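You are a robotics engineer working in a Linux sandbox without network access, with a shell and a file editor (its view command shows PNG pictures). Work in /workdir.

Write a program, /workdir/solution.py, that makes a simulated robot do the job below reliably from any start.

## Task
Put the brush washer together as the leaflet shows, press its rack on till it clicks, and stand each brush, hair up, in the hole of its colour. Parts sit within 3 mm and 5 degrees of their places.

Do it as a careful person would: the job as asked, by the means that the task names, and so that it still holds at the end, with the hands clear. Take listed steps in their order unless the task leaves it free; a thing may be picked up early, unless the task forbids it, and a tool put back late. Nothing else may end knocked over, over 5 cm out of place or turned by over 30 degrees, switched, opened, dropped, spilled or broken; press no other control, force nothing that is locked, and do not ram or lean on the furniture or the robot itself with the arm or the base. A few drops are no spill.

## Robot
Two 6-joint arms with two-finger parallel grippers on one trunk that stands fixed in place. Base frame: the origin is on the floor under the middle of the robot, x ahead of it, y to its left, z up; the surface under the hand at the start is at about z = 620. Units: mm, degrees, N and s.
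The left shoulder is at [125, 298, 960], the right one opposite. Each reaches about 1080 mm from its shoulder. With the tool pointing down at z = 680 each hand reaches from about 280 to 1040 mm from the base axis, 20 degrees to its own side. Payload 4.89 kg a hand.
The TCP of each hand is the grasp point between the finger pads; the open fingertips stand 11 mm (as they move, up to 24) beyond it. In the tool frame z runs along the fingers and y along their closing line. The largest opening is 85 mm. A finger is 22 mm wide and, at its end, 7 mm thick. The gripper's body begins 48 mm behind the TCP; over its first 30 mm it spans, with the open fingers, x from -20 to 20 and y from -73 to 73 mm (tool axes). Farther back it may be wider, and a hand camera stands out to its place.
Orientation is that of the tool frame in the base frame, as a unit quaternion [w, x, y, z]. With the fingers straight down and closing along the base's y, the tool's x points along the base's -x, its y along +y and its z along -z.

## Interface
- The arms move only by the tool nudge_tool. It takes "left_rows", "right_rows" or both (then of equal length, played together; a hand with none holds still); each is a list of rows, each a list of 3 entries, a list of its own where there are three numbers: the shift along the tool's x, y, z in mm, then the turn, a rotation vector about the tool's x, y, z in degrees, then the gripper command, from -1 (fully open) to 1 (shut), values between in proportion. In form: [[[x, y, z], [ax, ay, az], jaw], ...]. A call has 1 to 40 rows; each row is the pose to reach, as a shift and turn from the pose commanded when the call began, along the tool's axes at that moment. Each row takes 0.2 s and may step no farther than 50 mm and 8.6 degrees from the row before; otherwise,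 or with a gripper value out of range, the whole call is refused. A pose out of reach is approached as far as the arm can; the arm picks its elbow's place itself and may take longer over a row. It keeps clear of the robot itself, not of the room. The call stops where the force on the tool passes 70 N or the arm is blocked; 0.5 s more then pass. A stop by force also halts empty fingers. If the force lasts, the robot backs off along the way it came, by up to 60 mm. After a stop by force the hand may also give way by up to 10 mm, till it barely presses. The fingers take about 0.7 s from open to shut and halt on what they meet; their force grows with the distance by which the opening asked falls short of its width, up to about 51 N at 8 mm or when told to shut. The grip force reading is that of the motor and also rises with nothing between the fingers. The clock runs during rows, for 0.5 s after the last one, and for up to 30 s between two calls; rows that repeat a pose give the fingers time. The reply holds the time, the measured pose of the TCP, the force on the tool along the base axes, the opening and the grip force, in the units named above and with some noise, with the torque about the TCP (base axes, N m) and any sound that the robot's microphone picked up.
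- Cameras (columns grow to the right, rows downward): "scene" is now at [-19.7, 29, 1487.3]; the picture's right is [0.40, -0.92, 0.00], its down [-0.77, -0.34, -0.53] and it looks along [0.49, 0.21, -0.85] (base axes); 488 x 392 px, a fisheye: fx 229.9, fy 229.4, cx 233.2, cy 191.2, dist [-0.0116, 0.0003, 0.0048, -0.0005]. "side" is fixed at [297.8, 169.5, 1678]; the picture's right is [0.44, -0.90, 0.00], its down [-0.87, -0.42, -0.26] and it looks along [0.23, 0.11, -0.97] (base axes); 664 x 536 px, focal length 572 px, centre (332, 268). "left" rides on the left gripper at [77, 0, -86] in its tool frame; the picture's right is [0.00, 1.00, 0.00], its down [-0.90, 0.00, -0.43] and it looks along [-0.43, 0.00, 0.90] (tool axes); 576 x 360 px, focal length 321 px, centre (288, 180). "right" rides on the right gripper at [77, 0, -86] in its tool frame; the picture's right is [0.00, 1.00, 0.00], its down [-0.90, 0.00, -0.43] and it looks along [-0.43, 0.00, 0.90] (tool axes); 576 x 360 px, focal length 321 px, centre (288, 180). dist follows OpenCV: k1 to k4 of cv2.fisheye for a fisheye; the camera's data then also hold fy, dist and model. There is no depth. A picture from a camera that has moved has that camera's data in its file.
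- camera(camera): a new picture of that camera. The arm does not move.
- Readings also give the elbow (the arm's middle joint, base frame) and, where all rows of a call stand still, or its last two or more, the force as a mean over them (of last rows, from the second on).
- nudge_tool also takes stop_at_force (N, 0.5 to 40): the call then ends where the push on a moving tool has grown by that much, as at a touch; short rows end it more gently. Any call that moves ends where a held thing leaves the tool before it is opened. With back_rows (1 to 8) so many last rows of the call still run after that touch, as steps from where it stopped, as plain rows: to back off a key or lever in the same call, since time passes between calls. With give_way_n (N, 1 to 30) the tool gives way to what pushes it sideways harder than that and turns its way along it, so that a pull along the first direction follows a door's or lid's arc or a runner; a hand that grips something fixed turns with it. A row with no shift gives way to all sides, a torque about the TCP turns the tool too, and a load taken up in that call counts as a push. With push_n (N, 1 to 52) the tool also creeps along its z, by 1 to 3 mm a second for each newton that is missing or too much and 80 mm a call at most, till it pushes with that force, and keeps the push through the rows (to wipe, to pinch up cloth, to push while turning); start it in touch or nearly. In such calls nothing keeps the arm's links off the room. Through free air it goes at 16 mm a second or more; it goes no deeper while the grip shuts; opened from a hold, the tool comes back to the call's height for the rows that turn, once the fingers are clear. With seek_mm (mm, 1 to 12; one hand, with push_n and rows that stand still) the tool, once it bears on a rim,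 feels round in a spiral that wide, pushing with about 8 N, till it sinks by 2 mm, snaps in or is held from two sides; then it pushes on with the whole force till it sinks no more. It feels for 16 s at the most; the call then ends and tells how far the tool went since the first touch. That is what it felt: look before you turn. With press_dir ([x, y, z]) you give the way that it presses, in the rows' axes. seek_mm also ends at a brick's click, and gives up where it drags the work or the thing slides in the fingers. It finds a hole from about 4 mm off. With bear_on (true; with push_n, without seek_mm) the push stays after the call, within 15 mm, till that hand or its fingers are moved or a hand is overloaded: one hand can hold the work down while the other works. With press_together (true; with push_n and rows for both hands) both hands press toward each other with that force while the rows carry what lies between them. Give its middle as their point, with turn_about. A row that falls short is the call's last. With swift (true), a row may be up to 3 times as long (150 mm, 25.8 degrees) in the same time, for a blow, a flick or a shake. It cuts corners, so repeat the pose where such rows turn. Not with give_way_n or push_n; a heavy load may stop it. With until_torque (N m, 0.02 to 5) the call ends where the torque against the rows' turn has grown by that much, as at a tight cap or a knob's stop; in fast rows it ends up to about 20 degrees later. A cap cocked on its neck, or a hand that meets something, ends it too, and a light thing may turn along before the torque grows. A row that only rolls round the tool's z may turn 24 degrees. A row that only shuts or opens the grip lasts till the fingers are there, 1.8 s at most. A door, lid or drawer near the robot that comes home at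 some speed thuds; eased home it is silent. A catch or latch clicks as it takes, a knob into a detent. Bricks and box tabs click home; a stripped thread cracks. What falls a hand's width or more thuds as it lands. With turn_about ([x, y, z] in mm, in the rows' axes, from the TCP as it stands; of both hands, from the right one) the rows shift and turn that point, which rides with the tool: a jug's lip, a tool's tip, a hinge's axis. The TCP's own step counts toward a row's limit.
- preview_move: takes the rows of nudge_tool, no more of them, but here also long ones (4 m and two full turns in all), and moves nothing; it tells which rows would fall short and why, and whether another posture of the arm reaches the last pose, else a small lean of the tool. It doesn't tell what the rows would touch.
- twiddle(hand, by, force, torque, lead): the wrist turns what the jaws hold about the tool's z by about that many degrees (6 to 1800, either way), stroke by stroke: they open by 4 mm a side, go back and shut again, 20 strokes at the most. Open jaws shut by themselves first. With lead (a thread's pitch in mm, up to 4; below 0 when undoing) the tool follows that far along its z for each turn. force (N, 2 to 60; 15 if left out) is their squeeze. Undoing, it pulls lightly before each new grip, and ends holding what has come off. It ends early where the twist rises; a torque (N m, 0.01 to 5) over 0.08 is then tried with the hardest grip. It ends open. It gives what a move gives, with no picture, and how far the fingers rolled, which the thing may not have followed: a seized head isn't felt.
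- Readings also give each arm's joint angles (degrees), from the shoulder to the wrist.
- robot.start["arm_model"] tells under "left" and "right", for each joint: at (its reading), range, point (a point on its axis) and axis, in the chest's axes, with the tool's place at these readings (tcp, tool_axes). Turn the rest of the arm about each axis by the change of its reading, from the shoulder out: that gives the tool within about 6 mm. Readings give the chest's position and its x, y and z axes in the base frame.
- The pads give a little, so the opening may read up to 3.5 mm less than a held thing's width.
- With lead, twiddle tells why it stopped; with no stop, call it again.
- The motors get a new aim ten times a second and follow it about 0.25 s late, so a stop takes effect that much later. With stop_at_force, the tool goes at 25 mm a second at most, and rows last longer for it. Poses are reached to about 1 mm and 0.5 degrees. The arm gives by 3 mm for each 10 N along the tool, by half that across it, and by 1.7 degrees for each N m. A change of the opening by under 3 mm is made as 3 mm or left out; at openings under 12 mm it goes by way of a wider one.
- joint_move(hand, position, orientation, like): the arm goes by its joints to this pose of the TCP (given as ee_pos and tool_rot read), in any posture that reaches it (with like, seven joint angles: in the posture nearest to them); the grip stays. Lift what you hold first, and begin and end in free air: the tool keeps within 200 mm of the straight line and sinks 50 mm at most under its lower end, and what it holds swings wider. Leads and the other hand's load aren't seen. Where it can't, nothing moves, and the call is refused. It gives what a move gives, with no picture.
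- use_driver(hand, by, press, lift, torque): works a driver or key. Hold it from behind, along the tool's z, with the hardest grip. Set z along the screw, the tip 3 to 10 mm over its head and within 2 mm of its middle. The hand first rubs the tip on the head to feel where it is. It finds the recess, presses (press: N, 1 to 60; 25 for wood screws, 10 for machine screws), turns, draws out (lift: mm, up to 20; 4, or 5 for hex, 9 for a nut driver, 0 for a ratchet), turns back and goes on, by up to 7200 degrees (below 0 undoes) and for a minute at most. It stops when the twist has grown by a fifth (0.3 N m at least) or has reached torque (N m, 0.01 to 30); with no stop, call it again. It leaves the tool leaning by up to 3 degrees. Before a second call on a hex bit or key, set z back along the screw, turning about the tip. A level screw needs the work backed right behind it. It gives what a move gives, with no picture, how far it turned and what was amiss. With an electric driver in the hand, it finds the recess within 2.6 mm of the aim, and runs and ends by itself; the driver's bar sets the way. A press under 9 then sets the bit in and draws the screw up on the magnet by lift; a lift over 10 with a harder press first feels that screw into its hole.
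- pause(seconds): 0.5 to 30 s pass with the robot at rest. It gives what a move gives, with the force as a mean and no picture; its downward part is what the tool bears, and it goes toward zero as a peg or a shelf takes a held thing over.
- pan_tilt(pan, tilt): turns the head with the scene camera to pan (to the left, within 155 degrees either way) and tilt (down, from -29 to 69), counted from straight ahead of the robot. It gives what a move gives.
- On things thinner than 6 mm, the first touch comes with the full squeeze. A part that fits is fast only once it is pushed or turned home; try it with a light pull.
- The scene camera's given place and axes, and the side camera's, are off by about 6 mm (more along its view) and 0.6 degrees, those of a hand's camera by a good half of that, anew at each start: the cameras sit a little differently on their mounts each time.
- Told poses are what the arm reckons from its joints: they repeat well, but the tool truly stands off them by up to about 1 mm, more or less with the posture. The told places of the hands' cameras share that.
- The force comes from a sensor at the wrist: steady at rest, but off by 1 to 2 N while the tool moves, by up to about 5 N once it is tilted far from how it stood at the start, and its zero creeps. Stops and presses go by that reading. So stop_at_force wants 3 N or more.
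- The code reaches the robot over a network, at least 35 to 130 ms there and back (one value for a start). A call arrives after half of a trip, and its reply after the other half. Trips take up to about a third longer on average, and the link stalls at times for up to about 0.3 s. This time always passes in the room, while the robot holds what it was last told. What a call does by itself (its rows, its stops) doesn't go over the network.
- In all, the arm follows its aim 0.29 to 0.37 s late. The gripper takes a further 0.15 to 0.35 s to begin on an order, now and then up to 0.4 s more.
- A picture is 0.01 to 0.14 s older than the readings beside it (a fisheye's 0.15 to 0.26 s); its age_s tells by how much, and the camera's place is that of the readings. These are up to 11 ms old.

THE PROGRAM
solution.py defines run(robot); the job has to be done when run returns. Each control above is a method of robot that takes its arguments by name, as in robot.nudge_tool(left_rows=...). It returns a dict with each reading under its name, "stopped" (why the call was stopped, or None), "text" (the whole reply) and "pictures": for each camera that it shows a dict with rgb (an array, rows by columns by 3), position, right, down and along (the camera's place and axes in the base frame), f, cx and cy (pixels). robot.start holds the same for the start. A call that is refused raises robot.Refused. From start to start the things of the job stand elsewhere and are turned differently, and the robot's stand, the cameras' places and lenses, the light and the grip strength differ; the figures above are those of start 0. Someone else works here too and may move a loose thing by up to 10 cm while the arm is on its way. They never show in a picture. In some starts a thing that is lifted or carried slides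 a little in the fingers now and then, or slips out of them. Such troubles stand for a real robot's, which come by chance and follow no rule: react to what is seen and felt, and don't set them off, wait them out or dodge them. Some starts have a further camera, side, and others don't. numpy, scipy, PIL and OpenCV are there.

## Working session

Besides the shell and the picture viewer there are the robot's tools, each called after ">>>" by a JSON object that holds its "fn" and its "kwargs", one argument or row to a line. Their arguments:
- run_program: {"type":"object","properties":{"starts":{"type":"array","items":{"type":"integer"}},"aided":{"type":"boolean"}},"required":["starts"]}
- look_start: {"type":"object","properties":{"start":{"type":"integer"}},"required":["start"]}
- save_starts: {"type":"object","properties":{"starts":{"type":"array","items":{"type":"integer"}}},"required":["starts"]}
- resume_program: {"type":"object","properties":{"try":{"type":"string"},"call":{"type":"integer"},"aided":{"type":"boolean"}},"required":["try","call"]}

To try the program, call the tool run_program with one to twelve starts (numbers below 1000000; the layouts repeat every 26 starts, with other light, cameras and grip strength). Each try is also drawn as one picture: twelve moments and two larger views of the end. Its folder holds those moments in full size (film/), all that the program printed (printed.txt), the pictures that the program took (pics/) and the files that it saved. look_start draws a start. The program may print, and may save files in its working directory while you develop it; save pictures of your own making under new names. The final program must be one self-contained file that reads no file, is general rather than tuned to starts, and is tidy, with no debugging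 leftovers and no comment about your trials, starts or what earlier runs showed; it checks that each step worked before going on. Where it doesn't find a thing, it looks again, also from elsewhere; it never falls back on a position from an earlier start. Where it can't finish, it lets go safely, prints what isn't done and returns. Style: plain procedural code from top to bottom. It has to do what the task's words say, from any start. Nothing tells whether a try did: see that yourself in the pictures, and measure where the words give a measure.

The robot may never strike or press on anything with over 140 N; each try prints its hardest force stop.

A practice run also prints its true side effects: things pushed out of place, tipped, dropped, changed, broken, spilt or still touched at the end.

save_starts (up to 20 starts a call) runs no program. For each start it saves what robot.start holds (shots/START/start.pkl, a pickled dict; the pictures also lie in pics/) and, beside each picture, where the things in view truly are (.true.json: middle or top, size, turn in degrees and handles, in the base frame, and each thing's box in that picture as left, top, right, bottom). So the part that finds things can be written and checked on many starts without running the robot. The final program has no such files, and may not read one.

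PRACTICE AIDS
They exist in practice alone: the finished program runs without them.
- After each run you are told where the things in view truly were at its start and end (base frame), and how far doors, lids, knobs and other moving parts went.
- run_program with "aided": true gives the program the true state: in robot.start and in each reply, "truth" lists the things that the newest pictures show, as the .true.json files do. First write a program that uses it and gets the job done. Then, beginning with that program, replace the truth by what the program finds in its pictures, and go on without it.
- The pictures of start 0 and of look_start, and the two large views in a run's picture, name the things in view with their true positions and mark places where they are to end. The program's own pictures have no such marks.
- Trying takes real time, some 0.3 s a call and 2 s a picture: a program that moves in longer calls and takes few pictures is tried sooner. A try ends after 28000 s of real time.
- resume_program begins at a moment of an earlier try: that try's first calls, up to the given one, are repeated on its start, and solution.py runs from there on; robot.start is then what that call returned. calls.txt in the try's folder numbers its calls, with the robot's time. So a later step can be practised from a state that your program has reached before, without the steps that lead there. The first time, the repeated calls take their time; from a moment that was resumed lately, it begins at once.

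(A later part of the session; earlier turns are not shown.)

```bash
cd /workdir && cat dev/p3_see.py
```

```text
from p2_arm import *
# ---------------------------------------------------------------- pictures

HUES = {'grey': [(0, 0)], 'wood': [(0.155, -0.21)], 'red': [(0.9, -0.12), (0.6, -0.05)], 'yellow': [(0.21, -1.1)],
        'blue': [(-0.3, 0.42), (-0.13, 0.22)], 'teal': [(-0.8, -0.03), (-0.36, 0)],
        'green': [(-0.55, -0.5), (-0.32, -0.3)]}   # the log of red and of blue over green, in light and in shade
LOOSE, WIDE = (5, 5, 6, 4, 4, 5), (6, 6, 9, 9, 9, 7)   # how far a pose may be off, in mm and degrees
TILTS = [turn(y=pitch) @ turn(x=roll) for pitch in (0, -25, 25) for roll in range(-90, 270, 20)]
AIM = 18   # the middle of what the fingers leave free of a picture lies this far off the tool's z


def told_eye(picture):
    T = shift(*picture['position'])
    T[:3, :3] = Rotation.from_matrix(np.c_[picture['right'], picture['down'], picture['along']]).as_matrix()
    return T


def colour_cast(camera, hues):
    """The tint that best lays grey and wood on the two commonest hues in all of a camera's pictures."""
    counts = np.histogram2d(*hues.T, bins=120, range=[[-0.6, 0.6]] * 2)[0]
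    state.hue_counts[camera] = state.hue_counts.get(camera, 0) + counts
    common = np.log(cv2.GaussianBlur(state.hue_counts[camera], (0, 0), 3) + 1)
    tints = np.array(list(itertools.product(np.arange(-0.2, 0.21, 0.01), repeat=2)))
    scores = sum(sample(common, (tints + HUES[colour])[:, ::-1] * 100 + 59.5) for colour in ('grey', 'wood'))
    return tints[np.argmax(scores - 25 * (tints ** 2).sum(1))]


def view_of(camera, picture):
    """A picture as a pinhole would see it, with the colour of each pixel and the robot as it stood."""
    rgb = picture['rgb']
    lens = np.array([[picture['f'], 0, picture['cx'] - 0.5], [0, picture.get('fy', picture['f']), picture['cy'] - 0.5],
                     [0, 0, 1]])
    if 'dist' in picture:
        model = cv2.fisheye if picture.get('model') == 'fisheye' else cv2
        straight = np.array([[picture['f'], 0, 400], [0, picture['f'], 300], [0, 0, 1]])
        maps = model.initUndistortRectifyMap(lens, picture['dist'], np.eye(3), straight, (800, 600), cv2.CV_32FC1)
        rgb, lens = cv2.remap(rgb, *maps, cv2.INTER_LINEAR), straight
    rgb = cv2.GaussianBlur(rgb.astype(np.float32), (0, 0), 0.6)
    view = SimpleNamespace(camera=camera, holder=tool(camera) if camera in HANDS else told_eye(picture), lens=lens,
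                           rgb=rgb, size=np.array(rgb.shape[1::-1]))
    arms = np.concatenate([arm_now(hand, loaded=False) for hand in HANDS])
    view.arms = arms[np.linalg.norm(arms[:, :3] - eye(view)[:3, 3], axis=1) > arms[:, 3] + 25]
    view.robot = robot_mask(view)
    logs = np.log(cv2.GaussianBlur(rgb, (0, 0), 0.6) + 8)
    hue = logs[..., ::2] - logs[..., 1:2]
    hue -= colour_cast(camera, hue[(rgb.min(-1) > 30) & (rgb.max(-1) < 240) & (view.robot == 0)])
    misses = [np.min([((hue - np.float32(h)) ** 2).sum(-1) for h in shades], axis=0) for shades in HUES.values()]
    nearest = np.argmin(misses, axis=0)
    view.colour = {name: np.uint8(nearest == k) for k, name in enumerate(HUES)}
    view.likeness = {name: view.colour[colour] for name, colour in COLOURS.items()}
    warmth = hue @ HUES['wood'][0] / np.sum(np.square(HUES['wood']))
    grey = np.maximum(1 - view.colour['wood'], np.clip(3.4 - 4 * warmth, 0, 1))   # in the shade it takes on wood's hue
    view.likeness.update(rack=grey, basin=grey, comb=grey * (view.colour['grey'] | view.colour['wood']))
    view.likeness['yellow brush'] = np.clip(-0.6 - 2 * hue[..., 1], 0, 1) * (hue[..., 0] > 0)   # it pales in a sheen
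    return view


def snap(camera):
    return view_of(camera, state.robot.camera(camera=camera)['pictures'][camera])


def eye(view):
    return view.holder @ state.mounts.get(view.camera, np.eye(4))


def project(view, points):
    p = apply(inv(eye(view)), points) @ view.lens.T
    return p[..., :2] / np.maximum(p[..., 2:], 1)


def on_plane(view, pixels, height):
    """Where the rays of these pixels meet a level plane."""
    C = eye(view)
    rays = (np.asarray(pixels) - view.lens[:2, 2]) / view.lens.diagonal()[:2] @ C[:3, :2].T + C[:3, 2]
    return C[:3, 3] + rays * (height - C[2, 3]) / np.minimum(rays[..., 2:], -1e-3)


def sample(image, pixels):
    flat = pixels.reshape(len(pixels), -1, 2).astype(np.float32)
    how = cv2.INTER_CUBIC if image.ndim == 3 else cv2.INTER_LINEAR
    return cv2.remap(image.astype(np.float32), flat, None, how).reshape(pixels.shape[:-1] + image.shape[2:])


def silhouette(view, groups):
    """The pixels that convex bodies cover, each given by points."""
    mask = np.zeros(view.rgb.shape[:2], np.uint8)
    for pixels, depth in zip(project(view, groups), apply(inv(eye(view)), groups)[..., 2]):
        if (depth > 10).any():
            cv2.fillConvexPoly(mask, cv2.convexHull(np.int32(pixels[depth > 10] * 8)), 1, shift=3)
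    return mask


def robot_mask(view):
    around = unit(lattice(np.array([box(-1, 1, -1, 1, -1, 1)]), 4))
    arms = view.arms[:, None, :3] + (view.arms[:, 3, None, None] + 5) * around
    return silhouette(view, arms) | silhouette(view, apply(state.chest, lattice(TRUNK[:1], 9)))


def things(without):
    """The name and pose of each part that has been seen, whether it is held or not."""
    held = {load[0]: tool(hand) @ load[1] for hand, load in state.held.items() if load}
    return {name: T for name, T in {**state.places, **held}.items() if name != without}


def screens(without):
    """The boxes that can hide a part."""
    solids = [(T, SHAPES[name]) for name, T in things(without).items()]
    return solids + [(state.chest, TRUNK[:1])] + (leaflet_solids() if state.leaflet is not None else [])


def in_sight(points, origin, solids, balls=np.zeros((0, 4)), slack=3.0):
    """Which points can be seen from the origin. What lies within the slack of a point does not hide it."""
    rays, lengths = unit(origin - points), np.linalg.norm(origin - points, axis=1)[:, None]
    along = rays @ (balls[:, :3] - origin).T
    missed = ((balls[:, :3] - origin) ** 2).sum(1) - along ** 2 > (balls[:, 3] + 1) ** 2
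    free = (missed | (along > 0) | (-along > lengths)).all(1)
    for T, boxes in solids:
        steps = (rays @ T[:3, :3] + 1e-9)[:, None, None]
        reach = (boxes + [[0.03], [-0.03]] - apply(inv(T), points)[:, None, None]) / steps
        enter, leave = reach.min(2).max(-1), reach.max(2).min(-1)
        free &= ~((leave > np.maximum(enter, slack)) & (enter < lengths)).any(1)
    return free


# ---------------------------------------------------------------- fitting a part's edges to pictures

def edge_clues(name, T, view, reach):
    """For each edge in sight: its place, its pull per mm, its weight, and the steps in the picture beside it."""
    C = eye(view)
    pieces = apply(T, edges(name, apply(inv(T), C[:3, 3])))
    ends = project(view, pieces)
    keep = (apply(inv(C), pieces)[..., 2].min(1) > 20) & ((ends > 3) & (ends < view.size - 4)).all((1, 2))
    pieces = pieces[keep & (np.linalg.norm(ends[:, 1] - ends[:, 0], axis=1) > 2.5)]
    probes = (np.array([[0.85, 0.15], [0.15, 0.85]]) @ pieces).reshape(-1, 3)
    seen = in_sight(probes, C[:3, 3], screens(name), view.arms)
    if name not in BRUSHES:
        seen &= in_sight(probes, C[:3, 3], [(T, SHAPES[name])], slack=0)
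    pieces = pieces[seen.reshape(-1, 2).all(1)]
    if len(pieces) < 3:
        return None
    ends, places = project(view, pieces), pieces.mean(1)
    mid, span = ends.mean(1), ends[:, 1] - ends[:, 0]
    normal = unit(span[:, ::-1] * [-1, 1])
    across = np.arange(-reach - 2, reach + 2.1, 0.5)
    spots = (mid[:, None, None] + span[:, None, None] * np.linspace(-0.35, 0.35, 5)[:, None, None]
             + normal[:, None, None] * across[:, None])
    profile, coloured = sample(view.rgb, spots).mean(1), sample(view.likeness[name], spots).mean(1)
    slope = np.linalg.norm(profile[:, 2:] - profile[:, :-2], axis=-1)
    before, here, after = slope[:, 2:-4], slope[:, 3:-3], slope[:, 4:-2]
    noise = 2 + 0.025 * profile[:, 4:-4].mean(-1)
    strength = (here >= before) * (here >= after) * here ** 2 / (here ** 2 + noise ** 2)
    cover = silhouette(view, apply(T, lumps(name)))
    for side, share in ((-2, coloured[:, :-8]), (2, coloured[:, 8:])):
        inside = sample(cover, mid + side * normal)[:, None]
        strength *= inside * (0.15 + 0.85 * share) + (1 - inside) * (1 - 0.5 * share)
    offsets = across[4:-4] + np.clip(0.25 * (before - after) / np.minimum(before - 2 * here + after, -1e-6), -0.3, 0.3)
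    best = np.argsort(-strength, axis=1)[:, :2 + int(reach) // 5]
    local = apply(inv(C), places)
    pull = np.c_[normal, -(normal * local[:, :2]).sum(1) / local[:, 2]] * view.lens[0, 0] / local[:, 2:] @ C[:3, :3].T
    weights = np.clip(np.linalg.norm(span, axis=1) / 14, 0.4, 1)
    return places, pull, weights, np.take_along_axis(offsets, best, 1), np.take_along_axis(strength, best, 1)


def leverage(frame, places, pull):
    """How many pixels each edge moves for each mm and each degree of a motion in this frame."""
    pull = pull @ frame[:3, :3]
    return np.c_[pull, np.radians(np.cross(apply(inv(frame), places), pull))]


def likeliest(J, weights, offsets, strengths, mean, spread, blur, starts):
    """The motion that lays most edges on steps in the picture, sought from several starts with a shrinking blur."""
    x = np.r_[np.zeros((1, len(mean))), state.random.normal(mean, spread, (starts, len(mean)))]
    for sigma in np.geomspace(blur, 0.6, 7):
        shares = strengths * np.exp(-0.5 * ((offsets - (x @ J.T)[..., None]) / sigma) ** 2)
        total = shares.sum(-1) + 0.08
        scale = weights / total / sigma ** 2
        normal = (scale * shares.sum(-1))[:, None] * J.T @ J + np.diag(spread ** -2.0)
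        x = np.linalg.solve(normal, ((scale * (shares * offsets).sum(-1)) @ J + mean / spread ** 2)[..., None])[..., 0]
    return x[np.argmax(np.log(total) @ weights - 0.5 * (((x - mean) / spread) ** 2).sum(1))]


def fit(name, T, views, spread, frame=None, calibrate=False):
    """Fits a part's pose to pictures. The spread tells how far it may be off, along and about the frame's axes.

    Gives the pose, the views shifted to agree on it, the share of the edges that were found and their weight.
    It can refine the camera's mount too.
    """
    frame = level(T @ shift(*middle(name))) if frame is None else frame
    spread = np.r_[spread, np.repeat([2.5, 0.4] if calibrate else [1e-3, 1e-3], 3),
                   np.full(3 * len(views), 0.4 if len(views) > 1 else 1e-3)]
    x, first, hand = np.zeros(len(spread)), T, views[0].camera
    mount, views = state.mounts[hand], [SimpleNamespace(**vars(view)) for view in views]
    holders = [view.holder for view in views]
    nearest = min(np.linalg.norm(eye(view)[:3, 3] - centre(name, T)) for view in views)
    doubt = (spread[:3].max() + spread[3:6].max() + spread[6]) * views[0].lens[0, 0] / nearest
    for reach, starts in ((int(np.clip(2 * doubt, 4, 30)), 40), (int(np.clip(doubt / 2, 3, 8)), 8), (3, 0), (2, 0)):
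        rows = []
        for k, view in enumerate(views):
            clues = edge_clues(name, T, view, reach)
            if clues:
                own = np.kron(np.eye(len(views))[k], -clues[1])
                J = np.c_[leverage(frame @ pose(x[:6]), *clues[:2]), -leverage(eye(view), *clues[:2]), own]
                rows.append((J, *clues[2:]))
        if not rows:
            return SimpleNamespace(pose=first, views=views, share=0.0, weight=0.0, merit=0.0)
        J, weights, offsets, strengths = map(np.concatenate, zip(*rows))
        step = likeliest(J, weights, offsets, strengths, -x, spread, max(reach / 5, 0.8), starts)
        x += step
        T = frame @ pose(x[:6]) @ inv(frame) @ first
        state.mounts[hand] = mount @ pose(x[6:12] * calibrate)
        for view, holder, error in zip(views, holders, x[12:].reshape(-1, 3)):
            view.holder = shift(*error) @ holder
    hits = (np.minimum(strengths / 0.3, 1) * (np.abs(offsets - (J @ step)[:, None]) < 1)).max(1)
    show(name, T, views, hits @ weights / weights.sum(), weights.sum(), x) #DEV
    return SimpleNamespace(pose=T, views=views, share=hits @ weights / weights.sum(), weight=weights.sum(),
                           merit=(hits - 0.5) @ weights)


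# ---------------------------------------------------------------- finding things in pictures

def marks(boxes, count, colour, weight):
    """Points that should show a colour, or, with a weight below zero, should not."""
    return np.unique(lattice(np.array(boxes), count).reshape(-1, 3), axis=0), colour, weight


def scan(views, expected, frame, span):
    """The level pose near a frame at which the points of a thing best show their colours, and how well (0 to 1)."""
    terms = [(view, points, weight, cv2.GaussianBlur((2.0 * view.colour[colour] - 1) * (1 - view.robot), (0, 0), 1.5))
             for view in views for points, colour, weight in expected]
    tries = state.random.uniform(-1, 1, (8000, 3)) * span
    for narrow in (0.08, 0.04, 0.02, 0.01, 0.005):
        cos, sin = np.cos(np.radians(tries[:, 2:])), np.sin(np.radians(tries[:, 2:]))
        scores = 0
        for view, points, weight, image in terms:
            x, y, z = points.T
            moved = np.stack([tries[:, :1] + cos * x - sin * y, tries[:, 1:2] + sin * x + cos * y, z + 0 * cos], -1)
            scores += weight * sample(image, project(view, apply(frame, moved))).mean(1)
        best = tries[np.argsort(-scores)[:30]]
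        tries = np.r_[best, state.random.normal(np.repeat(best, 20, axis=0), narrow * np.array(span))]
    quality = scores.max() / sum(abs(weight) for _, _, weight in expected)
    return frame @ shift(*best[0, :2]) @ turn(z=best[0, 2]), quality


def scan_for_board(view):
    """A grey basin on a wooden table, with no wood to the table's sides."""
    top, sides = -BOARD_THICKNESS, (-1, 1)
    expected = [marks([box(-100, 42, -100, 100, 20, 68)], 4, 'grey', 2),
                marks([box(-195, 495, s * 400, s * 492, top, top) for s in sides], 4, 'wood', 2),
                marks([box(-90, 10, s * 135, s * 160, 40, 40) for s in sides], 3, 'wood', 1),
                marks([box(-195, -115, -120, 120, 0, 0), box(130, 170, -120, 120, 0, 0)], 4, 'wood', 1),
                marks([box(-100, 495, s * 508, s * 550, top, top) for s in sides], 4, 'wood', -2)]
    return scan([view], expected, shift(550, 0, TABLE_TOP + BOARD_THICKNESS), (400, 700, 80))


def scan_for_leaflet(views):
    """A grey sheet that leans back, with wood before it and beside it."""
    lean, half = np.degrees(np.arctan2(LEAFLET_DEPTH / 2, LEAFLET_HEIGHT)), LEAFLET_WIDTH / 2
    face = shift(x=-LEAFLET_DEPTH / 2) @ turn(y=lean)
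    expected = [marks([box(0, 0, 4 - half, half - 4, 3, 12), box(0, 0, 4 - half, half - 4, 30, 110)], 5, 'grey', 2),
                marks([box(0, 0, s * (half + 4), s * (half + 20), 0, 110) for s in (-1, 1)], 3, 'wood', 1),
                marks([box(-12, -3, -half, half, 0, 0)], 5, 'wood', 1)]
    expected = [(apply(face, points), colour, weight) for points, colour, weight in expected]
    return scan(views, expected, state.board @ shift(300, 0, -BOARD_THICKNESS), (80, 220, 20))


def patches_of(name, view):
    """The pixels where a part could show, and the numbered patches of its colour among them."""
    covered, grey = view.robot.copy(), COLOURS[name] == 'grey'
    for T, boxes in screens(name):
        if grey or boxes is not SHAPES['basin']:
            covered |= silhouette(view, apply(T, lattice(boxes, 9 if boxes.max() > 200 else 2)))
    ground = apply(inv(state.board), on_plane(view, np.dstack(np.meshgrid(*map(np.arange, view.size))), TABLE_TOP))
    margin = -6 if grey else 100
    on_table = ((ground[..., :2] > BOARD[1, 0, :2] - margin) & (ground[..., :2] < BOARD[1, 1, :2] + margin)).all(-1)
    free = np.uint8(on_table) * (1 - cv2.dilate(covered, np.ones((5, 5))))
    coloured = 1 - view.colour['wood'] if name == 'basin' else view.colour[COLOURS[name]]
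    coloured = cv2.morphologyEx(coloured * free, cv2.MORPH_OPEN, np.ones((3, 3)))
    return free, cv2.connectedComponents(coloured)[1]


def slide_onto(name, T, view, free, patch, span):
    """Shifts a pose over the table to where its silhouette overlaps a patch most. Gives the overlap too."""
    cover = silhouette(view, apply(T, lumps(name)))
    u, v, w, h = cv2.boundingRect(cover)
    if w * h == 0:
        return 0.0, T
    window = (w + 2 * span, h + 2 * span), (u + (w - 1) / 2, v + (h - 1) / 2)
    both, shown = (cv2.matchTemplate(cv2.getRectSubPix(layer, *window), np.float32(cover[v:v + h, u:u + w]),
                                     cv2.TM_CCORR) for layer in (patch, free))
    _, overlap, _, offset = cv2.minMaxLoc(both / (0.7 * shown + 0.3 * cover.sum() + patch.sum() - both))
    here = centre(name, T)
    return overlap, shift(*on_plane(view, project(view, here) + offset - span, here[2]) - here) @ T


def search(name, view, attitudes):
    """Poses on the board whose silhouette fits a patch of the part's colour, each with its overlap, the best first."""
    free, labels = patches_of(name, view)
    labels[[0, -1]], labels[:, [0, -1]], free[[0, -1]], free[:, [0, -1]] = 0, 0, 0, 0
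    areas, free, found = np.bincount(labels.ravel()), np.float32(free), []
    floor = shift(z=state.board[2, 3] + (RAIL_HEIGHT / 2 if name in BRUSHES else -2))
    poses = [floor @ turn(z=yaw) @ T for T in [resting(name, A) for A in attitudes] for yaw in range(0, 360, 10)]
    for k in [k for k in 1 + np.argsort(-areas[1:])[:4] if areas[k] > 150]:
        patch, pixel = np.float32(labels == k), np.argwhere(labels == k).mean(0)[::-1]
        placed = [shift(*on_plane(view, pixel, centre(name, T)[2])[:2]) @ T for T in poses]
        ranked = sorted((slide_onto(name, T, view, free, patch, 30) for T in placed), key=lambda entry: -entry[0])
        for n, (_, T) in enumerate(ranked[:8 + len(attitudes) // 2]):
            if all(apart(T, U)[1] > 25 for _, U in ranked[:n]):
                about = shift(*centre(name, T))
                found.append(max((slide_onto(name, about @ turn(z=yaw) @ inv(about) @ T, view, free, patch, 20)
                                  for yaw in range(-8, 9, 2)), key=lambda entry: entry[0]))
    return sorted(found, key=lambda entry: -entry[0])


def tumbled(name, views):
    """Poses of any tilt that suit the last view, each raised along its line of sight to suit the other views."""
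    def coloured(T):
        covers = [(silhouette(view, apply(T, lumps(name))), view.colour[COLOURS[name]]) for view in views[:-1]]
        return sum((cover & colour).sum() / (cover.sum() + 1) for cover, colour in covers)

    poses = []
    for _, T in search(name, views[-1], RESTS[name] + TILTS[:18 if name in BRUSHES else None])[:14]:
        ray = eye(views[-1])[:3, 3] - centre(name, T)
        poses.append(max((shift(*ray * rise / ray[2]) @ T for rise in (6, 0, *range(12, 85, 6))), key=coloured))
    return poses


def shown_share(name, T, view):
    """The share of a part's outline box that is in the picture and that nothing known covers."""
    pixels = project(view, apply(T, lumps(name).reshape(-1, 3)))
    cover = silhouette(view, apply(T, lumps(name)))
    in_frame = ((pixels > -12) & (pixels < view.size + 12)).all()
    return in_frame * (cover * patches_of(name, view)[0]).sum() / max(cover.sum(), 1)


def ring_match(T, views):
    """How many of the rack's rings show their colour where this pose puts them, less those that do not."""
    total = 0.0
    for view, (colour, x) in itertools.product(views, RINGS.items()):
        points, origin = apply(T, circle([x, 0, RACK_TOP + 0.1], 9)[:, 0]), eye(view)[:3, 3]
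        pixels = project(view, points)
        seen = in_sight(points, origin, screens('rack'), view.arms) & ((pixels > 0) & (pixels < view.size)).all(1)
        if unit(origin - points[0]) @ T[:3, 2] > 0.2:
            total += np.mean(seen * (1.5 * sample(view.colour[colour], pixels) - 0.5))
    return total


def lookalikes(name, T):
    """The pose, and the half turns of it that may be mistaken for it."""
    halves = {'long divider': 'z', 'scrub plate': 'z', 'rack': 'xyz', 'comb': '', 'short divider': '', 'basin': ''}
    about = shift(z=HANDLE[-1, 0] / 2) if name in BRUSHES else shift(*middle(name) * [0, 0, 1])
    return [T] + [T @ about @ turn(**{axis: 180}) @ inv(about) for axis in halves.get(name, 'y')]


def best_fit(name, poses, views, spread):
    fits = [fit(name, T, views, spread) for T in poses]
    if name == 'rack':
        for result in fits:
            result.merit += 10 * ring_match(result.pose, views)
    return max(fits, key=lambda result: result.merit)


def fit_anyhow(name, views):
    """Fits a part that may lie in any way. None if nothing in the pictures looks like it."""
    poses = tumbled(name, views)
    return best_fit(name, lookalikes(name, best_fit(name, poses, views, WIDE).pose), views, LOOSE) if poses else None


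def spot(names, view):
    """Notes the places of those of the parts that a picture shows nearly whole."""
    found = [(overlap, name, T) for name in names for overlap, T in search(name, view, RESTS[name]) if overlap > 0.55]
    log('spot', [(name[:3], round(overlap, 2)) for overlap, name, _ in found]) #DEV
    for overlap, name, T in sorted(found, key=lambda entry: -entry[0]):
        if name not in state.places and shown_share(name, T, view) > 0.7:
            rivals = [U for rival, same, U in found if same == name and rival > overlap - 0.08
                      and np.linalg.norm(centre(name, U) - centre(name, T)) < 45]
            result = best_fit(name, rivals, [view], LOOSE)
            if result.share > 0.55:
                state.places[name] = result.pose
    for name in names:
        result = fit_anyhow(name, [view]) if name in state.last_seen and name not in state.places else None
        if result and result.share > 0.65 and shown_share(name, result.pose, view) > 0.4:
            state.places[name] = result.pose


def forget(name):
    """Notes that a part is not where it was thought to be."""
    state.last_seen[name] = centre(name, state.places.pop(name))


def recheck(names, view):
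    """Looks anew for those of the parts that a picture should show well and does not."""
    shown = [name for name in names if name in state.places and shown_share(name, state.places[name], view) > 0.8]
    moved = [name for name in shown if fit(name, state.places[name], [view], (2, 2, 2, 1, 1, 1)).share < 0.5]
    for name in moved:
        forget(name)
    spot(moved, view)
```

```bash
cd /workdir && cat dev/p4_look.py
```

```text
from p3_see import *
# ---------------------------------------------------------------- looking

POOR_VIEWS = {'rack': [(0, 0, 1.5), (0.4, 0, 0), (-0.4, 0, 0)],
              **dict.fromkeys(BRUSHES, [(0, 0, 1), (0, 0, -1)])}   # directions in which a look tells little


def cheapest(options, extra, patience=40):
    """Yields options, the cheapest first. Their extra cost is worked out for at most so many possible ones ahead."""
    waiting = []
    for n, (cost, option) in enumerate(sorted(options, key=lambda entry: entry[0]) + [(np.inf, None)]):
        while waiting and (waiting[0][0] <= cost or len(waiting) >= patience):
            yield heapq.heappop(waiting)[::2]
        total = np.inf if option is None else cost + extra(option)
        if total < np.inf:
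            heapq.heappush(waiting, (total, n, option))


def strain(hand, q):
    """A cost that grows as a joint nears the end of its range."""
    return 3 / (np.abs(q - state.ranges[hand]).min() + 2)


def neighbour_of(hand):
    """Balls over the other arm as it will stand: where it is while it holds something, or else at home."""
    return arm_now(other(hand)) if state.held[other(hand)] else state.parked[other(hand)]


def make_room(hand):
    if not state.held[other(hand)]:
        go_home(other(hand))


def look(hands, points, distance, elevation, shun=(), name=None, keep_out=()):
    """Takes a picture of some points with one of the hands, if possible not along the directions to shun.

    Gives None if there is no place to take it from.
    """
    target, world, solids = points.mean(0), surroundings(), screens(name)
    neighbours = {hand: neighbour_of(hand) for hand in hands}
    options = []
    for heading, steeper in itertools.product(range(0, 360, 15), (0, 14, -14, -26, 28)):
        gaze = shift(*target) @ turn(z=heading) @ turn(y=elevation + steeper - 90) @ DOWN
        alike = sum(max(side @ turn(z=heading)[:3, 0] + 0.3, 0) ** 2 for side in shun)
        for hand, farther in itertools.product(hands, (0, 60, 140, 220, 280, 340, 420)):
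            T = gaze @ shift(z=-distance - farther) @ turn(y=AIM) @ shift(*-state.mounts[hand][:3, 3])
            q = solve(hand, T)
            if q is not None:
                cost = np.abs(q - joints(hand)).mean() / 40 + abs(steeper) / 20 + farther / 60 + 3 * alike
                options.append((cost + strain(hand, q) + (not is_home(other(hand))), (hand, T, q)))

    def hindrance(option):
        hand, T, q = option
        load = state.held[hand]
        if clearance(hand, q, width(hand) if load else OPEN, load, world, np.concatenate([neighbours[hand], *keep_out])) < 22:
            return np.inf
        arms = np.concatenate([neighbours[hand][neighbours[hand][:, 3] > 2], *arm_balls(hand, q, OPEN)[:3]])
        return 6 * (1 - in_sight(points, (T @ state.mounts[hand])[:3, 3], solids, arms).mean())

    for _, (hand, T, _) in itertools.islice(cheapest(options, hindrance, 100), 6):
        make_room(hand)
        if travel(hand, T):
            set_fingers(hand, state.opening[hand] if state.held[hand] else OPEN)
            rest()
            log('look', hand, name, round(np.linalg.norm((T @ state.mounts[hand])[:3, 3] - target))) #DEV
            return snap(hand)
    return None


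def headings(views, target):
    return [unit((target - eye(view)[:3, 3]) * [1, 1, 0]) for view in views]


def points_on(name):
    """Some points of a part where it now is, spread around its middle."""
    T, points = things(None)[name], part_balls(name)[:, :3]
    points = apply(T, points[::len(points) // 25 + 1])
    return points - points.mean(0) + centre(name, T)


def look_at(hands, name, earlier=(), distance=240, elevation=60, shun=()):
    """Takes a picture of a part, from another side than the earlier ones."""
    points = points_on(name)
    view = look(hands, points, distance, elevation, [*headings(earlier, points.mean(0)), *shun], name)
    if view is None:
        raise Trouble(f'there was no place from which to see the {name}')
    return view


def move_washer(change):
    """Notes a change in the pose of the basin. What has been fitted to it goes along."""
    for name in ['basin'] + state.done:
        state.places[name] = change @ state.places[name]


def refit_washer(name, views):
    """Notes where the washer stands by one of its parts in the first view. Gives the views shifted to agree on that."""
    result = fit(name, state.places[name], views, (3, 3, 1, 0.2, 0.2, 1))
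    log('washer', name, float(result.share), float(result.weight)) #DEV
    if result.share < 0.6:
        state.washer_lost = True
        raise Trouble(f'the {name} was not where it had been')
    back = views[0].holder @ inv(result.views[0].holder)
    move_washer(back @ result.pose @ inv(state.places[name]))
    for view in result.views:
        view.holder = back @ view.holder
    return result.views


def find_board():
    """Finds the table with the head's camera, turning the head until it shows."""
    view = view_of('scene', state.robot.start['pictures']['scene'])
    for pan in (0, 40, -40, 80, -80, None):
        state.board, quality = scan_for_board(view)
        log('board', twist(state.board), float(quality)) #DEV
        if quality > 0.45:
            return view
        if pan is not None:
            note(state.robot.pan_tilt(pan=pan, tilt=55))
            rest(1)
            view = snap('scene')
    raise Trouble('the table with the basin was not found')


def find_basin(hands):
    """Looks for the basin, with what has been fitted to it, about where it was last seen."""
    def fit_at(T):
        move_washer(T @ inv(state.places['basin']))
        return fit('basin', T, views[-1:], (12, 12, 4, 1, 1, 4))

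    last, views = state.places['basin'], []
    for distance in (400, 400, 480, 480):
        views.append(look_at(hands, 'basin', views, distance, elevation=72))
        washer = {name: state.places.pop(name) for name in ['basin'] + state.done}
        guesses = [shift(*T[:2, 3] - last[:2, 3]) @ last @ turn(z=yaw) @ shift(x=back)
                   for overlap, T in search('basin', views[-1], UPRIGHT) if overlap > 0.45
                   for yaw in (0, (twist(inv(last) @ T)[5] + 90) % 180 - 90) for back in (0, -20)]
        state.places.update(washer)
        result = fit_at(max(map(fit_at, guesses + [last]), key=lambda result: result.merit).pose)
        state.washer_lost = result.share < 0.78 or result.weight < 60
        log('basin', len(guesses), float(result.share), float(result.weight), twist(result.pose)) #DEV
        found = last if state.washer_lost else shift(z=last[2, 3] - result.pose[2, 3]) @ level(result.pose)
        move_washer(found @ inv(state.places['basin']))
        if not state.washer_lost:
            return
    raise Trouble('the basin was not found')


def calibrate(hand, doubt):
    """Works out how a hand's camera sits on its mount, from pictures of the basin taken from several sides.

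    The doubt tells by about how many mm the basin's place may be off.
    """
    views, told = [], state.mounts[hand]
    for _ in range(6):
        views.append(look_at([hand], 'basin', views, distance=280, elevation=68))
        if len(views) >= 3:
            spread = np.array([1, 1, 0.4, 0.04, 0.04, 0.3]) * doubt
            rough = fit('basin', state.places['basin'], views, spread, calibrate=True)
            result = fit('basin', rough.pose, views, spread / 2, calibrate=True)
            if result.share > 0.7:
                move_washer(result.pose @ inv(state.places['basin']))
                return views
            state.mounts[hand] = told
    raise Trouble(f'the pictures of the {hand} camera did not agree')


def survey(names):
    """Looks over the table, patch by patch and from changing sides, until these parts have been seen."""
    patches = [(0, 300), (0, -300), (150, -330), (150, 330), (-90, 300), (-90, -300), (0, 0), (170, 0)]
    for name in set(names) & set(state.last_seen) - set(things(None)):
        here = tuple(apply(inv(state.board), state.last_seen[name])[:2])
        patches = sorted(patches + [here], key=lambda patch: np.hypot(*np.subtract(patch, here)))
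    views, state.searching = {patch: [] for patch in patches}, True
    for x, y in patches * 2:
        missing = [name for name in STEPS if name not in things(None)]
        if not set(missing) & set(names):
            break
        points = apply(state.board, lattice(np.array([box(x - 90, x + 90, y - 130, y + 130, 90, 90)]), 3)[0])
        view = look(HANDS, points, 400, 72, headings(views[x, y], points.mean(0)))
        if view:
            views[x, y].append(view)
            spot(missing, view)
    state.searching = False


def inspect(name):
    """Looks closely at a part from two sides or more, to know its pose and which way round it lies."""
    views = []
    for _ in range(7):
        if name not in state.places:
            survey([name])
        if name not in state.places:
            break
        T, hands = state.places[name], [views[0].camera] if views else HANDS
        views.append(look_at(hands, name, views, shun=[T[:3, :3] @ side for side in POOR_VIEWS.get(name, [])]))
        recheck([loose for loose in STEPS if loose not in state.done + [name]], views[-1])
        result = best_fit(name, lookalikes(name, T), views, LOOSE)
        if result.share < 0.85:
            result = max(filter(None, (result, fit_anyhow(name, views))), key=lambda result: result.merit)
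        log('inspect', name, len(views), float(result.share), twist(inv(state.board) @ result.pose)) #DEV
        state.places[name] = unrolled(result.pose) if name in BRUSHES else result.pose
        if result.share < 0.65:
            forget(name)
            views = []
        elif len(views) > (2 if result.share < 0.8 or name == 'rack' and ring_match(result.pose, views) < 1.5 else 1):
            return
    raise Trouble(f'the {name} could not be made out')


def get_bearings():
    """Finds the table, a place for each arm to wait, the true mounts of the cameras, the leaflet and the parts."""
    scene = find_board()
    state.places['basin'] = state.board
    find_basin(['right'])
    state.board = level(state.places['basin'])
    for hand in ('right', 'left'):
        choose_home(hand)
        go_home(hand)
    log('homes', *state.homes.values(), state.ranges['left'][1]) #DEV
    near, far = sorted(HANDS, key=lambda hand: (state.backward[hand] or state.ranges[hand][1, 1] <= 0,
                                                apart(state.shoulders[hand], state.board)[0]))
    views = calibrate(near, 5) + calibrate(far, 0.5)
    state.board = level(state.places['basin'])
    front = look(HANDS, apply(state.board, [[210, y, 30] for y in (-200, 0, 200)]), 480, 55)
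    state.leaflet = scan_for_leaflet([view for view in (scene, front, *views) if view])[0]
    log('leaflet', twist(inv(state.board) @ state.leaflet)) #DEV
    survey(STEPS)
```

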